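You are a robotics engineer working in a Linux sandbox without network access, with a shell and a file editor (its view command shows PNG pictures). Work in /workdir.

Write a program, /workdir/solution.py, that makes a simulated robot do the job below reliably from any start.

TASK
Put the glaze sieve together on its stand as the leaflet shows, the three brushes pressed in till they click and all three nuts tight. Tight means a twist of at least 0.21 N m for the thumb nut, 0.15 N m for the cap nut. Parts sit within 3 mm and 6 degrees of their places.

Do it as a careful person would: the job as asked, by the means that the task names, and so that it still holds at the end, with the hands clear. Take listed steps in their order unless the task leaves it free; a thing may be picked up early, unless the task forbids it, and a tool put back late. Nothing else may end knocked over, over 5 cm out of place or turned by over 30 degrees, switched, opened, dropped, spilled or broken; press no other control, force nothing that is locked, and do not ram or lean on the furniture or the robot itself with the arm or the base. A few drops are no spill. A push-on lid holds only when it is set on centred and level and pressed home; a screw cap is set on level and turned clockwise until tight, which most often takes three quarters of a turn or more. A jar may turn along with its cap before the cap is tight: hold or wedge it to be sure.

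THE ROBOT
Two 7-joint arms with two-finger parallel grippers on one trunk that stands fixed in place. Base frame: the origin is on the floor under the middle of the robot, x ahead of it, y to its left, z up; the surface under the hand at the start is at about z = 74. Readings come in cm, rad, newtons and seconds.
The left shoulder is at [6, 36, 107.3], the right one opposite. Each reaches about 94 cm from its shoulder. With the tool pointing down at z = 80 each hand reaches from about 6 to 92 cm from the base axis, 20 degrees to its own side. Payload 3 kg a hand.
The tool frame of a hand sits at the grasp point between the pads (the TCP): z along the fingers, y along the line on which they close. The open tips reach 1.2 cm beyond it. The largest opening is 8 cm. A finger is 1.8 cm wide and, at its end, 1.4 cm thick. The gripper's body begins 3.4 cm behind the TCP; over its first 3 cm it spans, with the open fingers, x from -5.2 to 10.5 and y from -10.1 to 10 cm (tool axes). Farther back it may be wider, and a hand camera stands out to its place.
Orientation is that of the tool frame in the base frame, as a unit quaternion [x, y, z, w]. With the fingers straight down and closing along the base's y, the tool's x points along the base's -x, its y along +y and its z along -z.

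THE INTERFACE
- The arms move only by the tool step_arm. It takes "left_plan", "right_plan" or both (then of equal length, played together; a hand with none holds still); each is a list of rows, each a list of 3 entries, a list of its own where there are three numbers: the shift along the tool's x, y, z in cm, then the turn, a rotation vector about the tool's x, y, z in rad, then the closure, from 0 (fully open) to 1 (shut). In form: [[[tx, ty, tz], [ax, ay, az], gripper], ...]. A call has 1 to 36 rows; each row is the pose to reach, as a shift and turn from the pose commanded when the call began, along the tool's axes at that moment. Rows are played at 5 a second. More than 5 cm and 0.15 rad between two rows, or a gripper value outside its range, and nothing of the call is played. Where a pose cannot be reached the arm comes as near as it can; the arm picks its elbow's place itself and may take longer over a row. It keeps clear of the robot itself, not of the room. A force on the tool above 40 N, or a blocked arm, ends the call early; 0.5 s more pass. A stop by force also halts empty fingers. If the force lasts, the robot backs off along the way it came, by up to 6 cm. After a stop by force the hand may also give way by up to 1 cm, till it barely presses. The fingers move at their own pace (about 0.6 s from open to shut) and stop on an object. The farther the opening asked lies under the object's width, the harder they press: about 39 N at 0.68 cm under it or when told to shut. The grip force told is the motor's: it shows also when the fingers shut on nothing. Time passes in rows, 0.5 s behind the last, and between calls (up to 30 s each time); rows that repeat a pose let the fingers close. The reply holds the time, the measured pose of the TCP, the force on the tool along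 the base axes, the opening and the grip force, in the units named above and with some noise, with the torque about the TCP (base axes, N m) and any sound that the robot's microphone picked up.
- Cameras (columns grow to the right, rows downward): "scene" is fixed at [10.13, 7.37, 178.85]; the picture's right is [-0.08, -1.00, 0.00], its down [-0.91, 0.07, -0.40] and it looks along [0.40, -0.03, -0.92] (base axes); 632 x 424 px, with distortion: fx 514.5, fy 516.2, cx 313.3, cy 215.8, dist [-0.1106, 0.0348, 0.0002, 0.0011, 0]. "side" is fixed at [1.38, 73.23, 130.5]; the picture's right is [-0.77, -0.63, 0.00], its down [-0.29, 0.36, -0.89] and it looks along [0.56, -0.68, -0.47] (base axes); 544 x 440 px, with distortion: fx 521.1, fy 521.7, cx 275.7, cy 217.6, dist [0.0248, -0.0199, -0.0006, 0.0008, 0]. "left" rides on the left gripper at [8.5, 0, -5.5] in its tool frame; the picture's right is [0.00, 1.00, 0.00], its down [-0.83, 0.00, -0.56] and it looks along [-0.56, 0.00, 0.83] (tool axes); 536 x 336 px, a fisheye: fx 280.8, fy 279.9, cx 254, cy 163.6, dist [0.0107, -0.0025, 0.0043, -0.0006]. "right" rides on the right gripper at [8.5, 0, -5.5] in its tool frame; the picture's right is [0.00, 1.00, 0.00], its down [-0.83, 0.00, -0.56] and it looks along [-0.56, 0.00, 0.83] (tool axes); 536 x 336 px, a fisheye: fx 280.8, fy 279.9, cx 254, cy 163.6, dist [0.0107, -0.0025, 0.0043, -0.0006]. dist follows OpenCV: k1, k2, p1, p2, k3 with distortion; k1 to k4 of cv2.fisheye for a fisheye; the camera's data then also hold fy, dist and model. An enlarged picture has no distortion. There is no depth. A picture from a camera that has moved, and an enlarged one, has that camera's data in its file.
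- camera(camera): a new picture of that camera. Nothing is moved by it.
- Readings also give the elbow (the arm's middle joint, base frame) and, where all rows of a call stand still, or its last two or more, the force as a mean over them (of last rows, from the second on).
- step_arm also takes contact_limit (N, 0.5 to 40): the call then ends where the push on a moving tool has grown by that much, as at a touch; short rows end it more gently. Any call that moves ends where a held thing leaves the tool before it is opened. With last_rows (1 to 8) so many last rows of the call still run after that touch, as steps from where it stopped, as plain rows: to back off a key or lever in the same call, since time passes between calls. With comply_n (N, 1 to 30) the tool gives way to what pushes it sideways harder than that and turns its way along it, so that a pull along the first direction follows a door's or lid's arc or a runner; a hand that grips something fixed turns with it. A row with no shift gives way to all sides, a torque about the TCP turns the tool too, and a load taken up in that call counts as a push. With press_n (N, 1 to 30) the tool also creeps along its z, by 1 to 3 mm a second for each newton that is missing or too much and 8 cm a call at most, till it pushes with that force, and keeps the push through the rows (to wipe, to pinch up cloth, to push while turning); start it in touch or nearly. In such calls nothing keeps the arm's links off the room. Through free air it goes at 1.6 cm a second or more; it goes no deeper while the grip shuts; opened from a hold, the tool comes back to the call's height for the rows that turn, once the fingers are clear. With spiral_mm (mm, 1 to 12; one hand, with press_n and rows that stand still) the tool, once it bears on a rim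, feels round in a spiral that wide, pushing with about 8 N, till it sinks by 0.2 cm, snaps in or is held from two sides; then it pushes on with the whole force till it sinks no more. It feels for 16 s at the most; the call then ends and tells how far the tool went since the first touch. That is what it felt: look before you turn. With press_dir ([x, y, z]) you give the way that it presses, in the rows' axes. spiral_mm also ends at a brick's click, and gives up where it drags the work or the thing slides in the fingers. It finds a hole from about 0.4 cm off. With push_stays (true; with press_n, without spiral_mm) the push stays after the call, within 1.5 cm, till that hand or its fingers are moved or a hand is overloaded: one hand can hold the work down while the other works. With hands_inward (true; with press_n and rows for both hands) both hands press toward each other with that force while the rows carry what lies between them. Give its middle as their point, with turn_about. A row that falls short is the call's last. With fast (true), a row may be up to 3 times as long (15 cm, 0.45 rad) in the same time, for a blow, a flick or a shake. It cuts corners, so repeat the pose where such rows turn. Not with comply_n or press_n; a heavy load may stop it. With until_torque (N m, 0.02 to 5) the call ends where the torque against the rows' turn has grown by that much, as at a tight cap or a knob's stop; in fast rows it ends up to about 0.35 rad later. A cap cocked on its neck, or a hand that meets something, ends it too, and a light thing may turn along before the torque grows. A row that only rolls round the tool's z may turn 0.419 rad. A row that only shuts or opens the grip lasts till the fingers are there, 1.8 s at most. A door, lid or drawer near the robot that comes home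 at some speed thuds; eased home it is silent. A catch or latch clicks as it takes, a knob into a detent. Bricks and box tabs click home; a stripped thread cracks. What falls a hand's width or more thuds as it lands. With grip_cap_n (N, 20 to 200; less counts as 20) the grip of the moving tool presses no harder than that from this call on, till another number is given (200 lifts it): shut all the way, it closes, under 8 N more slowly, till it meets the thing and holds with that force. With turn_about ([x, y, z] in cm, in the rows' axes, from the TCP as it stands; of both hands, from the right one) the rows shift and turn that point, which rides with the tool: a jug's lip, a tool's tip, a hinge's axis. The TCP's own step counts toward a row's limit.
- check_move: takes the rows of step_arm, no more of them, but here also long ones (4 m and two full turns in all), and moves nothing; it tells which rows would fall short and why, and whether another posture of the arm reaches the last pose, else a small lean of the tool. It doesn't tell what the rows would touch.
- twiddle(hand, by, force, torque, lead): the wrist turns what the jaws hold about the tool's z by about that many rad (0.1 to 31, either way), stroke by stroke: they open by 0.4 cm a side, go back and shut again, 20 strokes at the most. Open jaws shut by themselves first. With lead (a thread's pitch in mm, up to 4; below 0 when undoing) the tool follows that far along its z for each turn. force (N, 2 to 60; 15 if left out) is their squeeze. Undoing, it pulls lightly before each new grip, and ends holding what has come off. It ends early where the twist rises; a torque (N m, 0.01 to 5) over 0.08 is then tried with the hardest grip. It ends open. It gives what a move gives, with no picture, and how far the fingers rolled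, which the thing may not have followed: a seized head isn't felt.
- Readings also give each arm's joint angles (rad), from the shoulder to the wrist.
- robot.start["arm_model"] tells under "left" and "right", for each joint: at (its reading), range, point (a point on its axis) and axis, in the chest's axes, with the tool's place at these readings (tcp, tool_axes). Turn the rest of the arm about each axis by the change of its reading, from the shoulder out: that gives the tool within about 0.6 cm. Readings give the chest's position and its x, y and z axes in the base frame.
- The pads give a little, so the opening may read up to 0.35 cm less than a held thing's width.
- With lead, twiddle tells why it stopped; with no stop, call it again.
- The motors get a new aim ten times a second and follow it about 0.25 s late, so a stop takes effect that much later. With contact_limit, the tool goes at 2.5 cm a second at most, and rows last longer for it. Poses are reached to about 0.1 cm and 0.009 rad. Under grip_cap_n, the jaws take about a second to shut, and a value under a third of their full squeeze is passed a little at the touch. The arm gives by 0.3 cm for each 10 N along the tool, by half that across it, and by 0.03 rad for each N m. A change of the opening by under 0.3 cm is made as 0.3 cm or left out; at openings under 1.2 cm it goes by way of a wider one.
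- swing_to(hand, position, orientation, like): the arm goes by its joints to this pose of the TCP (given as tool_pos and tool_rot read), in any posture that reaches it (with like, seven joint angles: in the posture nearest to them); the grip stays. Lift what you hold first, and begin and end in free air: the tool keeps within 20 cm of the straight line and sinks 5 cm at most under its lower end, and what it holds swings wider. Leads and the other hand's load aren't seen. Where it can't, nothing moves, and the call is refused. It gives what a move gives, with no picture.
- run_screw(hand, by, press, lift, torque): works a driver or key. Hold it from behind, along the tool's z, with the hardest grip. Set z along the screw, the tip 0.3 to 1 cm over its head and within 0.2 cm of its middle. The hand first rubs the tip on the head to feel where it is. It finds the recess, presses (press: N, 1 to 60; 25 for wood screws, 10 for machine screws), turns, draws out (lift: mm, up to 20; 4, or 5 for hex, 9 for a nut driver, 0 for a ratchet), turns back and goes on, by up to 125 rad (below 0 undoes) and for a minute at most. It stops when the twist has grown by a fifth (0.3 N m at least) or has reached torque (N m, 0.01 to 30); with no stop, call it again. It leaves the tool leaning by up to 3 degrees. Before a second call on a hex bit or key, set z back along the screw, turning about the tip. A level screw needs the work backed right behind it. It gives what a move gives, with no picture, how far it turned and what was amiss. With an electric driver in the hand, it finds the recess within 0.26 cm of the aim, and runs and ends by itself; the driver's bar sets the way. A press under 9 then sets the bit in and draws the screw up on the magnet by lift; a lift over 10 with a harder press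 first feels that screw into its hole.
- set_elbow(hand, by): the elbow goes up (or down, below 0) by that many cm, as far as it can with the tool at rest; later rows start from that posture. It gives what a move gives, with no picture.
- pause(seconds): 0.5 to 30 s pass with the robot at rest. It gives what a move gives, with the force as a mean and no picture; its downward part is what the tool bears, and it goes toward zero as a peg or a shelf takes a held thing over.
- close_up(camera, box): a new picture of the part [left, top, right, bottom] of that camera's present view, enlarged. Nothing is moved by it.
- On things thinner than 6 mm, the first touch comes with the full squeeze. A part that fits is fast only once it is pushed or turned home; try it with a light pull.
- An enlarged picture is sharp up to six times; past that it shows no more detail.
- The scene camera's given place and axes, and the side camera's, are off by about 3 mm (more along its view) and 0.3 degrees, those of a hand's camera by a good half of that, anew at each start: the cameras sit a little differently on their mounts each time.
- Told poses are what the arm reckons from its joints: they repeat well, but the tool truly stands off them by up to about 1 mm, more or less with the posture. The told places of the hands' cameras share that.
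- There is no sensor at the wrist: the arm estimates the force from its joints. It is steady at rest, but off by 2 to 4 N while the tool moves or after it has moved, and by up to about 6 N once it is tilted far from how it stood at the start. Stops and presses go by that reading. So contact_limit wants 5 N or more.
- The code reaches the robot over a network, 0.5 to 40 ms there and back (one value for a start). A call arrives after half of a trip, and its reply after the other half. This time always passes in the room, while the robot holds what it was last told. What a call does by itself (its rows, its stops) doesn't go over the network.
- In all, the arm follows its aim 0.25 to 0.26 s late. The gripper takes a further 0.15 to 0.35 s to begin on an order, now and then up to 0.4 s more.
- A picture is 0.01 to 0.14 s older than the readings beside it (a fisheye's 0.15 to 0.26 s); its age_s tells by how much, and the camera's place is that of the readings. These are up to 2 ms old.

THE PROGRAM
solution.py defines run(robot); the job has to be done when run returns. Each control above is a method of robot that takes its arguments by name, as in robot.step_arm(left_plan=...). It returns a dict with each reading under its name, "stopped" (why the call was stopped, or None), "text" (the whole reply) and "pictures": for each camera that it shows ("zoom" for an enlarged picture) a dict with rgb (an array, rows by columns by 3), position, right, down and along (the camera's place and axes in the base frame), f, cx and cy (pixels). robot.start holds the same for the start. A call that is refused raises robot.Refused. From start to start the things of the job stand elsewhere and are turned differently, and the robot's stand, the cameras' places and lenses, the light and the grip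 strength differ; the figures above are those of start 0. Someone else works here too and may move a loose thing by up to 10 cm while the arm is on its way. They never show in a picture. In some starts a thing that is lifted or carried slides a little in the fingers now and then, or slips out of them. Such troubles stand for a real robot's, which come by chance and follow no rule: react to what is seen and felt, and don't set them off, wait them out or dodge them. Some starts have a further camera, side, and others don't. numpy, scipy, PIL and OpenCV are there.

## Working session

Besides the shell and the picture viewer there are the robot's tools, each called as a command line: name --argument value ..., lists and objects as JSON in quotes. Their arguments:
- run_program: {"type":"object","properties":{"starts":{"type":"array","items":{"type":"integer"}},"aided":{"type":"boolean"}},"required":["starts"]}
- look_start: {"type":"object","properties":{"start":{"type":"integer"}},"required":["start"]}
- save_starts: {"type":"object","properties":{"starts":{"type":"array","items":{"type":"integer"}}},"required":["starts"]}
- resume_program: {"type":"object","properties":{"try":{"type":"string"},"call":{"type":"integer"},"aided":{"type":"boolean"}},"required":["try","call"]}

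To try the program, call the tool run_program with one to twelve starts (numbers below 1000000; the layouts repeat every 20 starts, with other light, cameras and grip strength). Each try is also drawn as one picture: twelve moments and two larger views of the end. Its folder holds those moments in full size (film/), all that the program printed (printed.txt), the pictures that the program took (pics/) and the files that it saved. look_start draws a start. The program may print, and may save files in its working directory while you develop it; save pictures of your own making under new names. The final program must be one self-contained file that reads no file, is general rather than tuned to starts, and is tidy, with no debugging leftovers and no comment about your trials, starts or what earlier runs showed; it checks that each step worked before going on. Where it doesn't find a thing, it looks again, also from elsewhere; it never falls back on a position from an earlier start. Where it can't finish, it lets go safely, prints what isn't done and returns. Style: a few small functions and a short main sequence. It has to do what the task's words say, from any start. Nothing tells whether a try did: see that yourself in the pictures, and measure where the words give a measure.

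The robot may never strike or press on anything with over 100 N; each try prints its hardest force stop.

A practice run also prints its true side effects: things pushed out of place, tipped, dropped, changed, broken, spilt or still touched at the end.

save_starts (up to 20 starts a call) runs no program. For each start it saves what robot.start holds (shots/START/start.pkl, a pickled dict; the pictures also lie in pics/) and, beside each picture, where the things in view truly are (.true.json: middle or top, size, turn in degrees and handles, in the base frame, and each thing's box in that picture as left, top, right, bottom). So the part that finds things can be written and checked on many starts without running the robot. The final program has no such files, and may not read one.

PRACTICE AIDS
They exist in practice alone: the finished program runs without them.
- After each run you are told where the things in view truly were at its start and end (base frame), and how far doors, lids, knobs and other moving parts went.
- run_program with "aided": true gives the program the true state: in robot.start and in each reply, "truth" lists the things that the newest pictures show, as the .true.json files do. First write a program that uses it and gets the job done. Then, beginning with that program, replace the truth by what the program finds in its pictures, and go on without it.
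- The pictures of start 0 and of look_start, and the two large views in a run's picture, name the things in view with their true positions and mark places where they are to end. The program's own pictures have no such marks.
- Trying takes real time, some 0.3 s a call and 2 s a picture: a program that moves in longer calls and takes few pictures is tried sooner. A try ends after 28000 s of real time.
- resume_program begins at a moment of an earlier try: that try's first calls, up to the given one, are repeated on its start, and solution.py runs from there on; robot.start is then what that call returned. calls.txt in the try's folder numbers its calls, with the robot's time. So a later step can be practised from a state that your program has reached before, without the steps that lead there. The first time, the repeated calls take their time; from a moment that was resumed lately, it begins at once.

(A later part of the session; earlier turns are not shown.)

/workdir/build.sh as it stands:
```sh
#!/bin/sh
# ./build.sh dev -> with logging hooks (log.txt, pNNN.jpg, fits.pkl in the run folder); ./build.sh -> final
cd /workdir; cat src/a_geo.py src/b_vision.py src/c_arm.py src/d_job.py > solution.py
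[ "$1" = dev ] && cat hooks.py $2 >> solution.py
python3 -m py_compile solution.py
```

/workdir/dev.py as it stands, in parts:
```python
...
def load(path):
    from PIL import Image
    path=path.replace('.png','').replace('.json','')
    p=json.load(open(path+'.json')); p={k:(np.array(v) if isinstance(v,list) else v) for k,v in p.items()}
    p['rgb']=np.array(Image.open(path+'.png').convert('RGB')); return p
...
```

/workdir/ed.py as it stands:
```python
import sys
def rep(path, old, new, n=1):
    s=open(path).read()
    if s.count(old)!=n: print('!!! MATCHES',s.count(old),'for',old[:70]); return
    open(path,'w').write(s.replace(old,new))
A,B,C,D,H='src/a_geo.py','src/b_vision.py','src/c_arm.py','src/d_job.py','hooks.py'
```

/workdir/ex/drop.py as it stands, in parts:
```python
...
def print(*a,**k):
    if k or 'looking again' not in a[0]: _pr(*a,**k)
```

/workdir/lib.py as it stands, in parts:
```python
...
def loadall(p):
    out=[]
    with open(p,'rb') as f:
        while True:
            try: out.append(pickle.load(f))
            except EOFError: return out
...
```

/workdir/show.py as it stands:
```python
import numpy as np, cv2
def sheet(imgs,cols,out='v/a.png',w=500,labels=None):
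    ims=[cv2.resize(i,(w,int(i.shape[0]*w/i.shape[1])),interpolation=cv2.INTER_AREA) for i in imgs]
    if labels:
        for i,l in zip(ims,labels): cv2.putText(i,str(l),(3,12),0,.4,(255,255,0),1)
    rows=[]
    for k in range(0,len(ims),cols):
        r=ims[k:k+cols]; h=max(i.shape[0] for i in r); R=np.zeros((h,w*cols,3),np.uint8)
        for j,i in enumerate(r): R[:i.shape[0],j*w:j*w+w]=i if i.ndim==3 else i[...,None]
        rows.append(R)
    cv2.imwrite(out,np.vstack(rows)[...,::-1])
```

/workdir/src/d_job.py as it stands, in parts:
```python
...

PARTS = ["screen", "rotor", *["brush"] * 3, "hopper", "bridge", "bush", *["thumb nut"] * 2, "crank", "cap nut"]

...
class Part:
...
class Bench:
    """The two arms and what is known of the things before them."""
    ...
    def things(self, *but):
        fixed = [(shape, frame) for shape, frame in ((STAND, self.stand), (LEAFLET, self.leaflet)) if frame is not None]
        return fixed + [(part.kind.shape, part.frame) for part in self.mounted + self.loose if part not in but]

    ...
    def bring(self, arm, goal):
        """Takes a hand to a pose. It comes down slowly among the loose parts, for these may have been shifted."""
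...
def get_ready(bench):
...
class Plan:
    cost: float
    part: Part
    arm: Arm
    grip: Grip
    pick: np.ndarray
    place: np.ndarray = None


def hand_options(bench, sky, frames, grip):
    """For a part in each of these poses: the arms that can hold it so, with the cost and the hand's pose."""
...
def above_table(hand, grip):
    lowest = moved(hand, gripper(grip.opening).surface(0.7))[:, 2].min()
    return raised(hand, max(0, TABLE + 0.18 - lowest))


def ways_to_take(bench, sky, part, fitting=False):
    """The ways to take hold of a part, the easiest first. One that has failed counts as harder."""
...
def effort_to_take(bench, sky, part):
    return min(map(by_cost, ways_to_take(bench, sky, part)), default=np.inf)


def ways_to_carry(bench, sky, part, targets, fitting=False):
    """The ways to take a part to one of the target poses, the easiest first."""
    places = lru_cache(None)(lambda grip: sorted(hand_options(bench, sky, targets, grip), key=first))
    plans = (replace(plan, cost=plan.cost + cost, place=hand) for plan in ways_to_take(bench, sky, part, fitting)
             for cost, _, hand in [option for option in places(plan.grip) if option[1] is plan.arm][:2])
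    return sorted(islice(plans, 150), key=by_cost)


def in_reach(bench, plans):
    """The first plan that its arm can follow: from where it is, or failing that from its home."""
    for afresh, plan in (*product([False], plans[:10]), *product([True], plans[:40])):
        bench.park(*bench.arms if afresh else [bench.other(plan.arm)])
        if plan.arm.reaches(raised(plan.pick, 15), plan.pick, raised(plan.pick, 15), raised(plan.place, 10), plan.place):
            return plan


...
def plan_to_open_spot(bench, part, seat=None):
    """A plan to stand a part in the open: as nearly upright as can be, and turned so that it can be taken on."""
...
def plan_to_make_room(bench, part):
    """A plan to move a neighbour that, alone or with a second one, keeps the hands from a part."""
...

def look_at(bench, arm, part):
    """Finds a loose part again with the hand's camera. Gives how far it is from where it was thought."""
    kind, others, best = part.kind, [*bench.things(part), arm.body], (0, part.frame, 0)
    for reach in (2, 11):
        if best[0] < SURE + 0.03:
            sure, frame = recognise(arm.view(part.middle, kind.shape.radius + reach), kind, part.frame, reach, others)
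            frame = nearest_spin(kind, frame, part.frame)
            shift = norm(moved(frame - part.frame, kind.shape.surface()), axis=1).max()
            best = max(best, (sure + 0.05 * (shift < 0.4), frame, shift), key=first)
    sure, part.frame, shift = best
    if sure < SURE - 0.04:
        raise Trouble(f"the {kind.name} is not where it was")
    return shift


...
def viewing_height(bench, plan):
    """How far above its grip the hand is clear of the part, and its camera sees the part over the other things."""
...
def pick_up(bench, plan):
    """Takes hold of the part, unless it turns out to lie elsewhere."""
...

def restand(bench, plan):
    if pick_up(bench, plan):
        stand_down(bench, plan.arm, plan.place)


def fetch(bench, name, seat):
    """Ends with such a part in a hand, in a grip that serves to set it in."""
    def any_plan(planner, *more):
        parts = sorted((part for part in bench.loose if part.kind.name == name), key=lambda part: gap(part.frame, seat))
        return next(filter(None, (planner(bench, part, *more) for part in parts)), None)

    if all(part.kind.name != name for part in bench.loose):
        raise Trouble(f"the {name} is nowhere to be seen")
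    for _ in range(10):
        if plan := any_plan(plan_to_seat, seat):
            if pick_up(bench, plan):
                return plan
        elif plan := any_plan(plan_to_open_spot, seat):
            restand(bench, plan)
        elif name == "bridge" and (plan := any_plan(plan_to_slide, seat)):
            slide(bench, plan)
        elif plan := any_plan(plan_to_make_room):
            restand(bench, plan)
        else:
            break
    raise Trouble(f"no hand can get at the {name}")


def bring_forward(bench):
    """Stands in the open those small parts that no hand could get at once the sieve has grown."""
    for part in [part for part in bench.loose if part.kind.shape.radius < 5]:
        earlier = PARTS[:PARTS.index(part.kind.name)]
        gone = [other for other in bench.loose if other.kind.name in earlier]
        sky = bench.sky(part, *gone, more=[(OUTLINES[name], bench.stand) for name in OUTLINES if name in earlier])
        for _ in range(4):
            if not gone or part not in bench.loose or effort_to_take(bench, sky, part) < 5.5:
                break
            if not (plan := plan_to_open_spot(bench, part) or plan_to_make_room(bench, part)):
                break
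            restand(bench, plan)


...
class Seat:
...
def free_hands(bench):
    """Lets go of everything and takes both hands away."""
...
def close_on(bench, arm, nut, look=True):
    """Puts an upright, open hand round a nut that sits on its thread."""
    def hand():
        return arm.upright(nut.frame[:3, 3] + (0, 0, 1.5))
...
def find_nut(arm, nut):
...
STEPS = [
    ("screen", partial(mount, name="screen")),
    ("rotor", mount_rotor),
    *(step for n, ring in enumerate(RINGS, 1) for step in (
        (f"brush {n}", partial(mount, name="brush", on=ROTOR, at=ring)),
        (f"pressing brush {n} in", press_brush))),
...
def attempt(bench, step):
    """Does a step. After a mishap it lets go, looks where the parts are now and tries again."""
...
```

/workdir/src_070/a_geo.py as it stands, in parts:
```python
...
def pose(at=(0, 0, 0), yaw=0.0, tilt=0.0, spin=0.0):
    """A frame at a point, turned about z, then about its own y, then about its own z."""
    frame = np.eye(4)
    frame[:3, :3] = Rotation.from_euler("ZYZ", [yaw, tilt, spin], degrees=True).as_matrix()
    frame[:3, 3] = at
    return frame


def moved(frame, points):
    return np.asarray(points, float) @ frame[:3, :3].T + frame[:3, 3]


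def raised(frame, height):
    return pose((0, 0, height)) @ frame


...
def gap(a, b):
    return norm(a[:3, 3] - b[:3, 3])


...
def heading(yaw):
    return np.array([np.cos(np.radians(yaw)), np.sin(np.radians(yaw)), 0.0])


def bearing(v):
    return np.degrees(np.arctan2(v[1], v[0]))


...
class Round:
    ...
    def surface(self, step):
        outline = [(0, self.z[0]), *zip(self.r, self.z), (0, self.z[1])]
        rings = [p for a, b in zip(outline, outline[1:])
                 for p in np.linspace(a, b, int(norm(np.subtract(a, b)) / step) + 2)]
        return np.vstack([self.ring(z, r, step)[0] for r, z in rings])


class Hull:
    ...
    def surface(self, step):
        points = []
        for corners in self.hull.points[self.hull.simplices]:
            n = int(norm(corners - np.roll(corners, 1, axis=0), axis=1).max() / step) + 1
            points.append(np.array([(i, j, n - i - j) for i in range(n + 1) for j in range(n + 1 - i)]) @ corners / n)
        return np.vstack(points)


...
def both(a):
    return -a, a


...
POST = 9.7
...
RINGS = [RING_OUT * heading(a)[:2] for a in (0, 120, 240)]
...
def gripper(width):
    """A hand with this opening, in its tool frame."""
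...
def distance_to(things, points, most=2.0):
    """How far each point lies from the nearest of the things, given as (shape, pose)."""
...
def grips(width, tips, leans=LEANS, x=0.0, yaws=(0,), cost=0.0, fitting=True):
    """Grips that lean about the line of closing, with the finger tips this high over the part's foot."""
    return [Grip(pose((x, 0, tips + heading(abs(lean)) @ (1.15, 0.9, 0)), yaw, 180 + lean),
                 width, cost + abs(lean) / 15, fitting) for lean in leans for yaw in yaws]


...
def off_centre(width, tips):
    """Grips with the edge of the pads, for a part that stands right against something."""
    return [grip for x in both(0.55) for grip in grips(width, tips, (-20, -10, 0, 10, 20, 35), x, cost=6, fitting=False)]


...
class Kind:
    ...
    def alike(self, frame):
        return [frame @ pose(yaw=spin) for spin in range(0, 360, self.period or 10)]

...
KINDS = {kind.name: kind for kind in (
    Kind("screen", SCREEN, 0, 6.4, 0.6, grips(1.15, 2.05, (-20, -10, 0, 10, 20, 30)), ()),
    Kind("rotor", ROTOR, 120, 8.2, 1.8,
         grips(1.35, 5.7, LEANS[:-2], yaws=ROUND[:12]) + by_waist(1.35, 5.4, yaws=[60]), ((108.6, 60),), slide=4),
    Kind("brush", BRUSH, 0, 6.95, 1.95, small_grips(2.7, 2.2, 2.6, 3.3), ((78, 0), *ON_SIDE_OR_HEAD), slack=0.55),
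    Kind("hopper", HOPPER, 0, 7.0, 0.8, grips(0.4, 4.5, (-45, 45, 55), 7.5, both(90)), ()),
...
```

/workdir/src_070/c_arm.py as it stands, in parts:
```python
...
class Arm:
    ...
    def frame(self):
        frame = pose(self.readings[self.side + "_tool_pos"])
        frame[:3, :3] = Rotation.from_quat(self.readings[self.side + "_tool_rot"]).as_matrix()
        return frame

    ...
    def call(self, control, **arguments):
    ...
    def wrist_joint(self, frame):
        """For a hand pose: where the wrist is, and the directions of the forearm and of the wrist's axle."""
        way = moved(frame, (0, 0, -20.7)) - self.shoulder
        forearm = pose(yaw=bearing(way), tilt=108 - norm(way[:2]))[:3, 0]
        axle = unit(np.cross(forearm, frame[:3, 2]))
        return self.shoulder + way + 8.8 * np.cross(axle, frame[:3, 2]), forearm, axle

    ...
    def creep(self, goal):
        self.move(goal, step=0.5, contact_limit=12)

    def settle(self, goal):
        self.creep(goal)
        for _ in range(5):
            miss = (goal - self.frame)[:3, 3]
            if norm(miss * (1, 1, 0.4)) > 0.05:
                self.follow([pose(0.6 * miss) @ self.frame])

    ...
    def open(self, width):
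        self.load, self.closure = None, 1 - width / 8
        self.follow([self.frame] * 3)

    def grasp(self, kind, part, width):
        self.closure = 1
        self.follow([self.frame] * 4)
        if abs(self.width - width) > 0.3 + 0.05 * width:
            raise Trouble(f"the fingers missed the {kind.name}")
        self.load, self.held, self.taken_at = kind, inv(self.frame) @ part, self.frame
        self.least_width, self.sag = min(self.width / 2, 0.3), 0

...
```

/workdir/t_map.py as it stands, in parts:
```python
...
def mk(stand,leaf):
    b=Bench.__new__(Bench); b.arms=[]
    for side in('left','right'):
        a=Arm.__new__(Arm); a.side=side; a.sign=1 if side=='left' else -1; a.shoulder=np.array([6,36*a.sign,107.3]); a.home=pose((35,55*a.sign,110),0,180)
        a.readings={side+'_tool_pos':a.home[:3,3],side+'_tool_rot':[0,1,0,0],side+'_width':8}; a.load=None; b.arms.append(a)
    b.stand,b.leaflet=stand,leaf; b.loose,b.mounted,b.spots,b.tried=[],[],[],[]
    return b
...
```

```bash
cd /workdir && cat > t_side.py <<'EOF'
import sys,time
from multiprocessing import Pool
exec(open('/workdir/t_map.py').read().split("b=mk(")[0])
b=mk(pose((60.7,13.2,74),-13),pose((78,11,74),0))
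name=sys.argv[1]; K=KINDS[name]
def put(n,at=(0,0),yaw=0): b.mounted.append(Part(KINDS[n],b.stand@pose((*at,KINDS[n].seat),yaw)))
order=[('screen',),('rotor',),('brush',RINGS[0]),('hopper',),('bridge',(0,0),90),('bush',),('thumb nut',(0,POST)),('crank',(0,0),122),('cap nut',)]
for o in order:
    if o[0]==name: break
    put(*o)
sky=b.sky(); things=b.things()
w=K.grips[0].width; tips=K.grips[4].hand[2,3]-1.15
extra=[g for x in both(.55) for g in grips(w,tips,(-35,-27,45,55),x,cost=6,fitting=False)]
def cell(xy):
    F=b.stand@pose((*xy,0)); P=Part(K,F)
    if distance_to(things,moved(F,K.shape.surface())).min()<0: return ' #'
    if any(True for g in K.grips for _ in hand_options(b,sky,K.alike(F),g)): return ' .'
    best=-1
    for g in K.grips+extra:
        for f in K.alike(F):
            h=f@g.hand
            if abs(h[2,1])>.15 or h[2,2]>-.5: continue
            h2=above_table(h,g)
            if gap(h,h2)>.3: continue
            if distance_to(things,moved(h2,gripper(g.opening).surface(3))).min()>max(best,0):
                best=max(best,distance_to(things,moved(h2,gripper(g.opening).surface(.5))).min())
    return ' X' if best<0 else '%2d'%min(9,int(best*10))
xs=np.arange(-12,-1,.5); ys=np.arange(14,-1,-.5)
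with Pool() as P: R=P.map(cell,list(product(xs,ys)))
print('     '+''.join('%2d'%y if y%1==0 else '  ' for y in ys))
for i,x in enumerate(xs): print('%5.1f'%x+''.join(R[i*len(ys):(i+1)*len(ys)]))
EOF
nproc; time OMP_NUM_THREADS=1 python3 t_side.py "cap nut"
```

```text
2
     14  13  12  11  10   9   8   7   6   5   4   3   2   1   0  
-12.0 . . . . . . . . . . . . . . . . . . . . . . . . . . . . . .
-11.5 . . . . . . . . . . . . . . . . . . . . . . . . . . . . . .
-11.0 . . . . . . . . . . . . . . . . . . . . . . . . . . . . . .
-10.5 . . . . . . . . . . . . . . . . . . . . . . . . . . . . . .
-10.0 . . . . . . . . . . . . . . . . . . . . . . . . . . . . . .
 -9.5 . . . . . . . . . . . . . . . . . . . . . . . . . . . . 9 .
 -9.0 . . . . . . . . . . . . . . . . . . . . . . . 9 9 9 9 9 9 9
 -8.5 . . . . . . . . . . . . . . . . . . . . 9 9 9 9 9 9 8 7 7 7
 -8.0 . . . . . . . . . . . . . . . . . 9 9 9 9 9 8 6 5 4 3 2 2 2
 -7.5 . . . . . . . . . . . . . . . . 8 8 8 9 7 5 3 1 0 X X X X X
 -7.0 . . . . . . . . . . . . . . 7 6 6 6 4 5 3 0 X X X X X X X X
 -6.5 . . . # # # # # # # # # # 6 4 3 3 3 4 1 X X X X X X X X X X
 -6.0 . . # # # # # # # # # # # 3 2 2 1 1 0 X X X X X X X X X X X
 -5.5 . . # # # # # # # # # # # # 1 0 X 0 X X X X X X X X X # # #
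 -5.0 . . # # # # # # # # # # # # X X X X X X X X X X # # # # # #
 -4.5 . . # # # # # # # # # # # # X X X X X X X X # # # # # # # #
 -4.0 . . # # # # # # # # # # # # X X X X X X X # # # # # # # # #
 -3.5 . . # # # # # # # # # # # # X X X X X X # # # # # # # # # #
 -3.0 . . # # # # # # # # # # # # X X X X X # # # # # # # # # # #
 -2.5 . . # # # # # # # # # # # # X X X X X # # # # # # # # # # #
 -2.0 . . # # # # # # # # # # # # X X X X # # # # # # # # # # # #
 -1.5 . . # # # # # # # # # # # # X X X X # # # # # # # # # # # #
real	2m46.619s
user	5m22.556s
sys	0m0.139s
```

```bash
cd /workdir && grep -h "look_at ok\|look_at TROUBLE\|missed" runs/0{62,64,65,67,69,70}_*/log.txt | awk '{ if ($4=="ok") { if ($5>1.0) print } else print }' | wc -l; for d in runs/0{62,64,65,67,69,70}_*; do awk -v d=$d '/=== MOUNT/{s=$5" "$6} /look_at ok/{if($5>1.0) print d,s,$0} /look_at TROUBLE|missed/{print d,s,$0}' $d/log.txt 2>/dev/null; done | cut -c6-140
```

```text
29
062_start1201 rotor call  334  137 look_at ok 10.01
062_start1206 brush 3  537  402 look_at ok 8.10
062_start1207 rotor call  440  248 look_at ok 8.07
062_start1210 rotor call  391  188 look_at ok 9.94
062_start1213 bridge call  669  493 look_at ok 6.04
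062_start1214 bridge call  866  591 look_at ok 1.05
064_start1304 screen call  306  127 look_at TROUBLE the hopper is not where it was
064_start1304 bridge call  714  594 look_at ok 1.74
064_start1305 screen call  316  162 look_at ok 6.91
064_start1308 rotor call  310  132 look_at ok 5.68
064_start1316 bridge call  567  438 look_at ok 1.11
064_start1328 left thumb  643  545 look_at ok 6.24
065_start1402 rotor call  363  189 look_at ok 10.22
065_start1410 screen call  279  138 look_at ok 6.13
065_start1411 screen call  281  143 look_at ok 9.52
065_start1412 screen call  268  124 look_at ok 7.63
065_start1414 screen call  255   91 look_at ok 9.12
065_start1427 screen call  258  130 pick_up TROUBLE the fingers missed the thumb nut
067_start1503 brush 3  474  316 look_at ok 5.50
067_start1505 screen call  231   85 look_at ok 6.04
067_start1507 right thumb  995  910 look_at ok 7.58
067_start1527 brush 3  811  564 look_at ok 1.20
069_start1602 brush 2  448  306 look_at ok 9.37
069_start1606 screen call  278  131 look_at ok 9.89
069_start1612 brush 3  526  358 look_at ok 5.18
069_start1614 screen call  266   91 look_at ok 5.71
070_start1704 bridge call  670  554 look_at ok 1.03
070_start1709 brush 3  604  421 look_at ok 1.40
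070_start1728 cap nut 1102 1118 pick_up TROUBLE the fingers missed the cap nut
```

```bash
cd /workdir && cat > e1.py <<'EOF'
from ed import *
rep(A,'''    return [grip for x in both(0.55) for grip in grips(width, tips, (-20, -10, 0, 10, 20, 35), x, cost=6, fitting=False)]''',
'''    return [grip for x, lean in product(both(0.55), (-35, -20, -10, 0, 10, 20, 35))
            for grip in grips(width, tips, [lean], x + lean / 100, cost=6, fitting=False) if x * lean >= 0]''')
rep(D,'''    place: np.ndarray = None

''','''    place: np.ndarray = None
    from_side: bool = False  # the hand comes down at the place and goes level from there to the part

''')
rep(D,'''def look_at(bench, arm, part):''','''def plan_to_draw_out(bench, part):
    """A plan to reach from the side for a part that is under the sieve's rim, and to draw it out between the feet."""
    def has_room(margin, plan):
        return all(distance_to(bench.things(part), moved(hand, gripper(plan.grip.opening).surface(step))).min() > margin
                   for step, hand in product((3, 0.5), np.linspace(plan.pick, plan.place, 6)))

    if effort_to_take(bench, bench.sky(*bench.loose), part) < np.inf:
        return None
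    out = pose(bench.stand[:3, 0] * np.copysign(5, moved(inv(bench.stand), part.middle)[0]))
    plans = [replace(plan, part=part, pick=inv(out) @ plan.pick, place=plan.pick, from_side=True)
             for plan in ways_to_take(bench, bench.sky(part), Part(part.kind, out @ part.frame))]
    return in_reach(bench, [plan for margin in (0.8, 0.5, 0.2) for plan in islice(filter(partial(has_room, margin), plans), 8)])


def look_at(bench, arm, part):''')
rep(D,'''def restand(bench, plan):
    if pick_up(bench, plan):
''','''def draw_out(bench, plan):
    """Takes hold of the part from the side and comes out with it, unless it turns out to lie elsewhere."""
    arm, part = plan.arm, plan.part
    arm.open(plan.grip.opening)
    bench.bring(arm, raised(plan.place, viewing_height(bench, replace(plan, pick=plan.place))))
    if look_at(bench, arm, part) > 0.25:
        return False
    bench.tried.append(plan.place)
    arm.creep(plan.place)
    arm.settle(plan.pick)
    arm.grasp(part.kind, part.frame, plan.grip.width)
    bench.loose.remove(part)
    arm.creep(raised(plan.place, 1))
    return True


def restand(bench, plan):
    if (draw_out if plan.from_side else pick_up)(bench, plan):
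''')
rep(D,'''        elif plan := any_plan(plan_to_make_room):
''','''        elif plan := any_plan(plan_to_make_room) or any_plan(plan_to_draw_out):
''')
rep(D,'''            if not (plan := plan_to_open_spot(bench, part) or plan_to_make_room(bench, part)):
''','''            if not (plan := plan_to_open_spot(bench, part) or plan_to_make_room(bench, part) or plan_to_draw_out(bench, part)):
''')
EOF
PYTHONPATH=. python3 e1.py; awk 'length>124' src/*.py | wc -l; awk '{print length}' src/*.py | sort -n | tail -5
```

```text
4
124
126
127
128
129
```

```bash
cd /workdir && cat > t_side2.py <<'EOF'
import sys,time
from multiprocessing import Pool
exec(open('/workdir/t_map.py').read().split("b=mk(")[0])
b=mk(pose((50.68,12.26,74),-1),pose((66.69+.45,14.45+.34,74),0))
name=sys.argv[1]; K=KINDS[name]
sky=b.sky(); things=b.things()
w=K.grips[0].width; tips=K.grips[4].hand[2,3]-1.15
old=[grip for x in both(0.55) for grip in grips(w, tips, (-20, -10, 0, 10, 20, 35), x, cost=6, fitting=False)]
def cell(xy):
    F=b.stand@pose((*xy,0)); P=Part(K,F)
    if distance_to(things,moved(F,K.shape.surface())).min()<0: return ' #'
    if any(True for g in K.grips for _ in hand_options(b,sky,K.alike(F),g)): return ' .'
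    if any(True for g in old for _ in hand_options(b,sky,K.alike(F),g)): return ' o'
    return ' X'
xs=np.arange(15.5,5,-.5); ys=np.arange(3,-13,-1)
with Pool() as P: R=P.map(cell,list(product(xs,ys)))
print('     '+''.join('%2d'%abs(y) for y in ys))
for i,x in enumerate(xs): print('%5.1f'%x+''.join(R[i*len(ys):(i+1)*len(ys)]))
EOF
time OMP_NUM_THREADS=1 python3 t_side2.py "thumb nut"; W=200 ./lg 065 1427 "missed" 12
```

```text
      3 2 1 0 1 2 3 4 5 6 7 8 9101112
 15.5 # # # # # # # # # # # # # # # #
 15.0 X X X X X X X X o X X X X X X .
 14.5 X X X X X X X . . . . . . . . .
 14.0 X . . . . . X X . . . . . . . .
 13.5 . . . . . . . . o . . . . . . .
 13.0 . . . . . . . . . . . . . . . .
 12.5 . . . . . . . . . . . . . . . .
 12.0 . . . . . . . . . . . . . . . .
 11.5 . . . . . . . . . . . . . . . .
 11.0 . . . . . . . . . . . . . . . .
 10.5 . . . . . . . . . . . . . . . .
 10.0 . . . . . . . . . . . . . . . .
  9.5 . . . . . . . . . . . . . . . .
  9.0 . . . . . . . . . . . . . . . .
  8.5 . . . . . . . . . . . . . . . .
  8.0 . X X X X X . . . . . . . . . .
  7.5 X X X X X X X . . . . . . . . .
  7.0 X X X X X X X X . . . . . . . .
  6.5 X X X X X X X X X X . # # # # #
  6.0 X X X X X X X X X X X # # # # #
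  5.5 X X # # # X X X X X X # # # # #
 258 130 pick_up TROUBLE the fingers missed the thumb nut
 263 143 free_hands ok
 377 143 in_reach plan_to_open_spot 0 None
 388 143 in_reach plan_to_seat 150 screen 1.5 left [ 39. 38. 77. -40. 0. 0.] [ 51. 12. 84. -61. 0. 0.]
 396 194 recognise p076 screen r2 0.72 [38.68 37.65 74. ] y0.0 t0.0
 396 194 look_at ok 0.22
 399 200 pick_up ok
 412 211 fit find_load p077 SCREEN 0.77 [50.74 12.23 82.73] y-21.0 t0.3 d [0.03 0.02 0.03] 
 413 211 fit find_seat p077 STAND 0.64 [50.71 12.29 73.99] y-1.1 t0.0 d [ 0.03 0.03 -0.01] 
 413 211 aim goal [ 50.69 12.31 83.51 -60.92 -0.23 0.09] held [-0.03 0.02 3.11]
 417 214 fit find_load p078 SCREEN 0.78 [50.67 12.26 81.74] y-21.0 t0.4 d [-0.01 -0.02 0.04] 
 417 214 fit find_seat p078 STAND 0.64 [50.7 12.28 73.98] y-1.1 t0.0 d [ 0.01 0.02 -0.02] 
real	0m11.252s
user	0m20.009s
sys	0m0.075s
```

```bash
cd /workdir && grep -n "draw_out\|from_side" src/*.py && cat > ex/under.py <<'EOF'
# the robot itself pushes a small part under the stand's ring; the program then has to find it and draw it out
_rng=np.random.default_rng(int(_t.time()*1e3)+_os.getpid())
_NAME=str(_rng.choice(['cap nut','thumb nut','bush','brush'])); _LATE=_rng.random()<.8
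def tighten(bench, arm, nut, pitch, torque, height):
    close_on(bench, arm, nut)
    arm.call("twiddle", hand=arm.side, by=6.5, force=15, torque=torque, lead=pitch)
    find_nut(arm, nut)
    close_on(bench, arm, nut)
del STEPS[1+max(i for i,(n,_) in enumerate(STEPS) if _NAME in n and not n.startswith(('check','tight'))):]
def _under(bench):
    kind=KINDS[_NAME]; part=min((p for p in bench.loose if p.kind is kind),key=lambda p:effort_to_take(bench,bench.sky(p),p))
    for _ in range(12):
        r,phi=_rng.uniform(7.9,9.0) if _LATE else _rng.uniform(7.0,7.8),_rng.uniform(135,225)
        ghost=Part(kind,bench.stand@pose(r*heading(phi))); out=pose(-5*bench.stand[:3,0]); sky=bench.sky(part)
        def room(p): return min(distance_to(bench.things(part),moved(h,gripper(p.grip.opening).surface(1.0))).min() for h in np.linspace(inv(out)@p.place,p.place,4))
        keep=kind.grips; kind.grips=grips(keep[0].width,keep[4].hand[2,3]-1.15,(35,45,55))
        plans=[p for p in ways_to_carry(bench,sky,part,[out@ghost.frame@pose(yaw=y) for y in (160,180,200)]) if room(p)>.3]; kind.grips=keep
        if plan:=in_reach(bench,plans):
            if not pick_up(bench,plan): continue
            arm=plan.arm; bench.bring(arm,raised(plan.place,.8)); arm.settle(raised(inv(out)@plan.place,.15)); arm.open(plan.grip.opening); arm.creep(raised(plan.place,.3))
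            part.frame=out@ghost.frame; bench.loose.append(part); print('UNDER',_NAME,'late',_LATE,'r %.2f phi %d'%(r,phi),ghost.frame[:3,3]); free_hands(bench); return
    print('NOT PUT UNDER',_NAME); del _G['todo'][1:]
_bf=bring_forward
def bring_forward(bench):
    hide=[p for p in bench.loose if _LATE and p.kind.name==_NAME and norm((p.middle-bench.stand[:3,3])[:2])<14.5]
    global PARTS
    keep=PARTS
    if hide: PARTS=[_NAME]+PARTS
    try: _bf(bench)
    finally: PARTS=keep
STEPS.insert(0,('under',_under))
def _run(robot):
    bench, to_do = Bench(robot), list(STEPS); _G['todo']=to_do
    try:
        get_ready(bench)
        while to_do:
            attempt(bench, to_do[0][1])
            to_do.pop(0)
        print("done")
    except (Trouble, robot.Refused) as trouble:
        print(f"Stopped: {trouble}. Not done: {', '.join(map(first, to_do))}.")
    with suppress(Trouble, robot.Refused):
        free_hands(bench)
EOF
./build.sh dev ex/under.py
```

```text
src/d_job.py:178:    from_side: bool = False  # the hand comes down at the place and goes level from there to the part
src/d_job.py:277:def plan_to_draw_out(bench, part):
src/d_job.py:286:    plans = [replace(plan, part=part, pick=inv(out) @ plan.pick, place=plan.pick, from_side=True)
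src/d_job.py:388:def draw_out(bench, plan):
src/d_job.py:405:    if (draw_out if plan.from_side else pick_up)(bench, plan):
src/d_job.py:425:        elif plan := any_plan(plan_to_make_room) or any_plan(plan_to_draw_out):
src/d_job.py:441:            if not (plan := plan_to_open_spot(bench, part) or plan_to_make_room(bench, part) or plan_to_draw_out(bench, part)):
```

run_program --starts '[1728,1700]'

```text
start 1728: the program ran to its end; ended at 1392 s after 897 calls; force stops 0; side effects: none; picture: runs/071_start1728/film.png
truly, at the start (base frame, cm): mesh screen middle [51.3, 29.6, 75.8], turned -103.0 degrees; brush rotor middle [41.6, -1.3, 78.9], turned 176.0 degrees; sieve hopper middle [71.9, 38.7, 77.0], turned -93.0 degrees; sieve bridge middle [69.8, -19.4, 74.6], turned -39.0 degrees; brass bush middle [53.9, -23.4, 75.1], turned -133.0 degrees; sieve crank middle [72.4, 22.9, 76.3], turned 38.0 degrees; sieve brush middle [38.4, -23.4, 75.7], turned 7.0 degrees; sieve brush middle [49.1, 10.4, 75.7], turned -4.0 degrees; sieve brush middle [46.1, -17.8, 75.7], turned -127.0 degrees; thumb nut middle [62.3, -1.8, 74.7], turned 70.0 degrees; thumb nut middle [44.6, 20.1, 74.7], turned 158.0 degrees; cap nut middle [49.3, 16.9, 74.9], turned 105.0 degrees; catch bowl middle [60.7, 13.2, 76.3], turned -13.0 degrees
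truly, at the end (base frame, cm): mesh screen middle [60.7, 13.2, 82.2], turned -122.0 degrees; brush rotor middle [59.9, 12.9, 87.1], turned 107.0 degrees; sieve hopper middle [60.7, 13.1, 84.0], turned -101.0 degrees; sieve bridge middle [60.7, 13.2, 87.6], turned 78.0 degrees; brass bush middle [60.7, 13.2, 88.1], turned -122.0 degrees; sieve crank middle [59.9, 15.7, 91.7], turned 107.0 degrees; sieve brush middle [57.5, 12.2, 82.6], turned 33.0 degrees; sieve brush middle [63.1, 10.9, 82.6], turned 115.0 degrees; sieve brush middle [61.4, 16.4, 82.6], turned -115.0 degrees; thumb nut middle [58.5, 3.7, 89.6], turned 64.0 degrees; thumb nut middle [62.8, 22.7, 89.6], turned 145.0 degrees; cap nut middle [60.7, 13.2, 92.3], turned 154.0 degrees
UNDER cap nut late True r 8.81 phi 175 [52.16 15.76 74.  ]
Mishap: the brush slipped out of the fingers.
Mishap: the bush slipped out of the fingers.
Mishap: the left hand was held up on its way.
Mishap: the left hand was held up on its way.
Mishap: the left hand was held up on its way.
done
real 1178 s

start 1700: the program ran to its end; ended at 58 s after 61 calls; force stops 0; side effects: none; picture: runs/071_start1700/film.png
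truly, at the start (base frame, cm): mesh screen middle [35.0, 27.5, 75.8], turned 96.0 degrees; brush rotor middle [45.6, -13.3, 78.9], turned -34.0 degrees; sieve hopper middle [54.1, 34.0, 77.0], turned -86.0 degrees; sieve bridge middle [73.4, -25.4, 74.6], turned 150.0 degrees; brass bush middle [50.0, -30.1, 75.1], turned 29.0 degrees; sieve crank middle [68.9, 4.3, 76.3], turned -107.0 degrees; sieve brush middle [62.5, 11.1, 75.7], turned -116.0 degrees; sieve brush middle [65.8, -7.2, 75.7], turned -179.0 degrees; sieve brush middle [57.0, -12.2, 75.7], turned 117.0 degrees; thumb nut middle [59.9, 21.5, 74.7], turned -22.0 degrees; thumb nut middle [38.2, 9.0, 74.7], turned -146.0 degrees; cap nut middle [36.2, 2.5, 74.9], turned -9.0 degrees; catch bowl middle [50.6, 8.0, 76.3], turned 6.0 degrees; leaflet middle [82.9, 11.7, 87.3], turned -85.0 degrees
truly, at the end (base frame, cm): mesh screen middle [35.0, 27.5, 75.8], turned 96.0 degrees; brush rotor middle [45.6, -13.3, 78.9], turned -34.0 degrees; sieve hopper middle [54.1, 34.0, 77.0], turned -86.0 degrees; sieve bridge middle [73.4, -25.4, 74.6], turned 150.0 degrees; brass bush middle [50.0, -30.1, 75.1], turned 29.0 degrees; sieve crank middle [68.9, 4.3, 76.3], turned -107.0 degrees; sieve brush middle [62.5, 11.1, 75.7], turned -116.0 degrees; sieve brush middle [65.8, -7.2, 75.7], turned -179.0 degrees; sieve brush middle [57.0, -12.2, 75.7], turned 117.0 degrees; thumb nut middle [59.9, 21.5, 74.7], turned -22.0 degrees; thumb nut middle [38.2, 9.0, 74.7], turned -146.0 degrees; cap nut middle [36.2, 2.5, 74.9], turned -9.0 degrees
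NOT PUT UNDER bush
done
real 78 s
```

```bash
cd /workdir && W=220 ./lg 071 1728 "MOUNT cap nut" 70 | grep -v elbow; grep -n "held up" runs/071_start1728/log.txt | head
```

```text
 962 1072 === MOUNT cap nut call 696
 963 1072 in_reach plan_to_seat 0 None
 969 1082 in_reach plan_to_open_spot 16 cap nut 10.1 left [ 51. 16. 76. -10. 0. -35.] [ 44. -6. 76. -120. 0. -35.]
 977 1097 recognise p149 cap nut r2 0.76 [51.68 15.79 74. ] y0.0 t0.0
 977 1097 look_at ok 0.05
 979 1100 step_arm 710 left {'cl': 12} [50.86, 15.93, 80.5] F [-0.5, 0.8, 0.7] w 3.7 ['left hand out of reach: row 5 (row 5: joint 6 at its end ; short by 0.5 cm and 0.0 rad)']
 979 1100 step_arm 711 left {'cl': 12} [50.84, 15.86, 80.03] F [-0.4, 0.8, 0.0] w 3.7 ['left hand out of reach: row 1 (row 1: joint 6 at its end ; short by 0.5 cm and 0.0 rad)']
 980 1101 step_arm 712 left {'cl': 12} [50.93, 15.83, 79.94] F [-1.2, 1.5, 1.3] w 3.7 ['left hand out of reach: row 1 (row 1: joint 6 at its end ; short by 0.8 cm and 0.017 rad)']
 980 1102 step_arm 713 left {'cl': 12} [50.95, 15.84, 79.74] F [-2.5, 2.3, 1.4] w 3.7 ['left hand out of reach: row 1 (row 1: joint 6 at its end ; short by 1.1 cm and 0.017 rad)']
 980 1103 step_arm 714 left {'cl': 12} [51.01, 15.78, 79.17] F [-1.0, 1.8, 1.0] w 3.7 ['left hand out of reach: row 1 (row 1: joint 3, 6 at its end ; short by 1.0 cm and 0.017 rad)']
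 981 1103 step_arm 715 left {'cl': 12} [51.02, 15.77, 78.56] F [-1.1, 0.8, 0.4] w 3.7 ['left hand out of reach: row 1 (row 1: joint 3, 6 at its end ; short by 0.9 cm and 0.017 rad)']
 981 1104 step_arm 716 left {'cl': 12} [51.04, 15.71, 78.36] F [-0.8, 1.5, 1.2] w 3.7 ['left hand out of reach: row 1 (row 1: joint 3, 6 at its end ; short by 1.1 cm and 0.035 rad)']
 982 1105 step_arm 717 left {'cl': 12} [51.05, 15.72, 78.13] F [-1.7, 1.8, 0.6] w 3.7 ['left hand out of reach: row 1 (row 1: joint 3, 6 at its end ; short by 1.4 cm and 0.035 rad)']
 982 1106 step_arm 718 left {'cl': 12} [51.07, 15.66, 77.83] F [-1.4, 0.7, 0.9] w 3.7 ['left hand out of reach: row 1 (row 1: joint 3, 6 at its end ; short by 1.6 cm and 0.035 rad)']
 982 1106 pick_up TROUBLE the left hand was held up on its way
 988 1117 free_hands ok
 991 1117 in_reach plan_to_seat 0 None
 993 1117 in_reach plan_to_open_spot 16 cap nut 11.1 left [ 51. 16. 76. -10. 0. -35.] [ 44. -6. 76. -120. 0. -35.]
1001 1134 recognise p154 cap nut r2 0.76 [51.69 15.79 74. ] y0.0 t0.0
1001 1134 look_at ok 0.04
1003 1137 step_arm 740 left {'cl': 12} [50.9, 15.77, 79.73] F [-2.1, 2.6, 1.3] w 3.7 ['left hand out of reach: row 7 (row 7: joint 3, 6 at its end ; short by 0.7 cm and 0.017 rad)']
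1003 1138 step_arm 741 left {'cl': 12} [50.96, 15.85, 79.37] F [-1.1, 2.1, 0.5] w 3.7 ['left hand out of reach: row 1 (row 1: joint 3, 6 at its end ; short by 0.8 cm and 0.017 rad)']
1004 1139 step_arm 742 left {'cl': 12} [51.01, 15.72, 79.18] F [-1.5, 2.3, -0.1] w 3.7 ['left hand out of reach: row 1 (row 1: joint 3, 6 at its end ; short by 1.0 cm and 0.017 rad)']
1004 1139 step_arm 743 left {'cl': 12} [51.03, 15.8, 78.85] F [-1.9, 1.0, 0.9] w 3.7 ['left hand out of reach: row 1 (row 1: joint 3, 6 at its end ; short by 1.2 cm and 0.017 rad)']
1005 1140 step_arm 744 left {'cl': 12} [51.03, 15.8, 78.61] F [-1.3, 1.3, 0.8] w 3.7 ['left hand out of reach: row 1 (row 1: joint 3, 6 at its end ; short by 1.3 cm and 0.017 rad)']
1005 1141 step_arm 745 left {'cl': 12} [51.09, 15.68, 78.36] F [-1.3, 1.9, 1.8] w 3.7 ['left hand out of reach: row 1 (row 1: joint 3, 6 at its end ; short by 1.6 cm and 0.035 rad)']
1005 1141 pick_up TROUBLE the left hand was held up on its way
1010 1152 free_hands ok
1014 1152 in_reach plan_to_seat 0 None
1015 1152 in_reach plan_to_open_spot 16 cap nut 12.1 left [ 51. 16. 76. -10. 0. -35.] [ 44. -6. 76. -120. 0. -35.]
1023 1169 recognise p159 cap nut r2 0.75 [51.63 15.83 74. ] y0.0 t0.0
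1023 1169 look_at ok 0.11
1025 1171 step_arm 767 left {'cl': 12} [50.78, 15.98, 80.75] F [-1.6, 1.7, 1.2] w 3.7 ['left hand out of reach: row 5 (row 5: joint 6 at its end ; short by 0.6 cm and 0.0 rad)']
1025 1172 step_arm 768 left {'cl': 12} [50.85, 15.9, 80.48] F [-1.1, 2.2, 0.3] w 3.7 ['left hand out of reach: row 1 (row 1: joint 6 at its end ; short by 0.9 cm and 0.0 rad)']
1026 1173 step_arm 769 left {'cl': 12} [50.88, 15.91, 80.2] F [-1.5, 2.2, 0.6] w 3.7 ['left hand out of reach: row 1 (row 1: joint 6 at its end ; short by 1.1 cm and 0.0 rad)']
1026 1174 step_arm 770 left {'cl': 12} [50.97, 15.88, 79.56] F [-1.4, 1.7, 0.2] w 3.7 ['left hand out of reach: row 1 (row 1: joint 3, 6 at its end ; short by 1.0 cm and 0.017 rad)']
1026 1174 step_arm 771 left {'cl': 12} [51.0, 15.73, 79.06] F [-0.7, 2.2, 1.6] w 3.7 ['left hand out of reach: row 1 (row 1: joint 3, 6 at its end ; short by 0.9 cm and 0.017 rad)']
1027 1175 step_arm 772 left {'cl': 12} [51.0, 15.74, 78.54] F [0.0, 1.9, 0.8] w 3.7 ['left hand out of reach: row 1 (row 1: joint 3, 6 at its end ; short by 0.9 cm and 0.017 rad)']
1027 1176 step_arm 773 left {'cl': 12} [51.03, 15.74, 78.26] F [-0.7, 1.8, -0.1] w 3.7 ['left hand out of reach: row 1 (row 1: joint 3, 6 at its end ; short by 1.1 cm and 0.035 rad)']
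1028 1177 step_arm 774 left {'cl': 12} [51.02, 15.75, 78.07] F [-0.2, 2.7, 0.7] w 3.7 ['left hand out of reach: row 1 (row 1: joint 3, 6 at its end ; short by 1.3 cm and 0.035 rad)']
1028 1177 step_arm 775 left {'cl': 12} [51.11, 15.73, 77.86] F [-0.7, 2.5, 1.6] w 3.7 ['left hand out of reach: row 1 (row 1: joint 3, 6 at its end ; short by 1.6 cm and 0.035 rad)']
1028 1177 pick_up TROUBLE the left hand was held up on its way
1034 1189 free_hands ok
1098 1296 in_reach plan_to_seat 0 None
1098 1296 in_reach plan_to_open_spot 20 cap nut 10.2 right [ 52. 16. 76. 160. 0. 55.] [ 43. -7. 76. 180. 0. 55.]
1108 1313 recognise p166 cap nut r2 0.71 [51.87 15.68 74. ] y0.0 t0.0
1108 1313 look_at ok 0.26
1113 1320 pick_up ok
1125 1330 step_arm 858 right {'cl': 7} [43.38, -6.54, 75.86] F [-0.6, -1.5, 5.2] w 2.45 []
1128 1335 recognise p167 cap nut r2 0.78 [43.65 -6.58 74. ] y0.0 t0.0
1128 1335 look_at ok 0.10
1128 1335 stand_down ok
1134 1346 in_reach plan_to_seat 150 cap nut 1.9 left [ 44. -7. 76. -90. 0. 0.] [ 61. 13. 93. -71. 0. 0.]
1143 1362 recognise p168 cap nut r2 0.71 [43.72 -6.48 74. ] y0.0 t0.0
1143 1362 look_at ok 0.12
401: 982 1106 pick_up TROUBLE the left hand was held up on its way
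421:1005 1141 pick_up TROUBLE the left hand was held up on its way
444:1028 1177 pick_up TROUBLE the left hand was held up on its way
```

```bash
cd /workdir && cat > t_j6.py <<'EOF'
import glob,pickle
exec(open('/workdir/t_map.py').read().split("b=mk(")[0])
from lib import loadall
b=mk(pose(),pose()); A={a.side:a for a in b.arms}
S=pickle.load(open(glob.glob('shots/*/start.pkl')[0],'rb')); print([j['range'] for j in S['arm_model']['left']['joints']] if 'joints' in S['arm_model']['left'] else S['arm_model']['left'])
rows=[]
for f in glob.glob('runs/0[4-7]*/joints.pkl'):
    for h,p,q,j,e in loadall(f):
        F=pose(p); F[:3,:3]=Rotation.from_quat(q).as_matrix()
        if F[2,2]<-.99: continue
        a=A[h]; wrist,fo,_=a.wrist_joint(F); ah,asd,_=moved(pose(yaw=-bearing(fo)),F[:3,2]-fo)
        if ah>-.25: rows.append((ah,asd*a.sign,j[5],j[4]*a.sign))
R=np.array(rows); print(len(R))
for ah in np.arange(-.25,.5,.05):
    print('%5.2f'%ah,' '.join(('%5.2f'%R[m,2].min() if (m:=(abs(R[:,0]-ah)<.025)&(abs(R[:,1]-s)<.05)).any() else '    .') for s in np.arange(-.6,.61,.1)))
EOF
OMP_NUM_THREADS=1 python3 t_j6.py 2>&1 | cut -c1-300 | tail -20
```

```text
{'at': [0.20752, 0.05428, 0.09442, 2.05931, -0.00855, 1.02713, 0.30683], 'range': [[-2.86234, 2.86234], [-1.72788, 1.72788], [-2.86234, 2.86234], [0.10472, 3.03687], [-2.86234, 2.86234], [-0.57596, 3.12414], [-3.64774, 2.07694]], 'point': [[6.0, 36.0, 0.0], [6.0, 36.0, 0.0], [7.68, 35.65, 31.55], [1
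5047
-0.25  0.45  0.08  0.07 -0.04 -0.05 -0.07 -0.08 -0.04 -0.02  0.30  0.17  0.13  0.49
-0.20     .  0.55  0.37 -0.04     . -0.09 -0.09 -0.11  0.29     . -0.03     .  0.60
-0.15     .  0.39     . -0.20 -0.14 -0.07 -0.17 -0.12 -0.21  0.29 -0.04     .     .
-0.10     .     . -0.11 -0.13 -0.58 -0.37 -0.57 -0.24 -0.23 -0.12     .     .     .
-0.05     . -0.43  0.29  0.29 -0.13 -0.38 -0.30 -0.45  0.04 -0.17     .  0.46  0.54
-0.00 -0.57     .     .  0.25  0.07 -0.48 -0.48 -0.48     . -0.18     .  0.46  0.56
 0.05     .     .     . -0.46  0.03  0.77 -0.28 -0.31 -0.13     . -0.43 -0.49 -0.48
 0.10     .  0.40     . -0.47 -0.50     .  0.04 -0.57     .     . -0.56  0.36  0.46
 0.15     .     .     .  0.21     .     .  0.04     . -0.58  0.01     .     .     .
 0.20  0.83     .  0.34  0.08 -0.05  0.27 -0.57     . -0.58  0.02     .  0.44 -0.58
 0.25  1.26  0.88     .     .  0.08 -0.57     .     .     .  0.37  0.50     .  0.61
 0.30  0.93  1.36     .  0.30     .  0.04     .     .     .     .  0.49     .     .
 0.35  0.88  1.41  1.39     .     .     .     .     .     .     .  0.53     .     .
 0.40  0.86  0.86 -0.57     .     .     .     .     .     .     .     .     .     .
 0.45  0.82  0.92  1.45  1.27     .     .     .     .     .  0.25     .     .     .
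```

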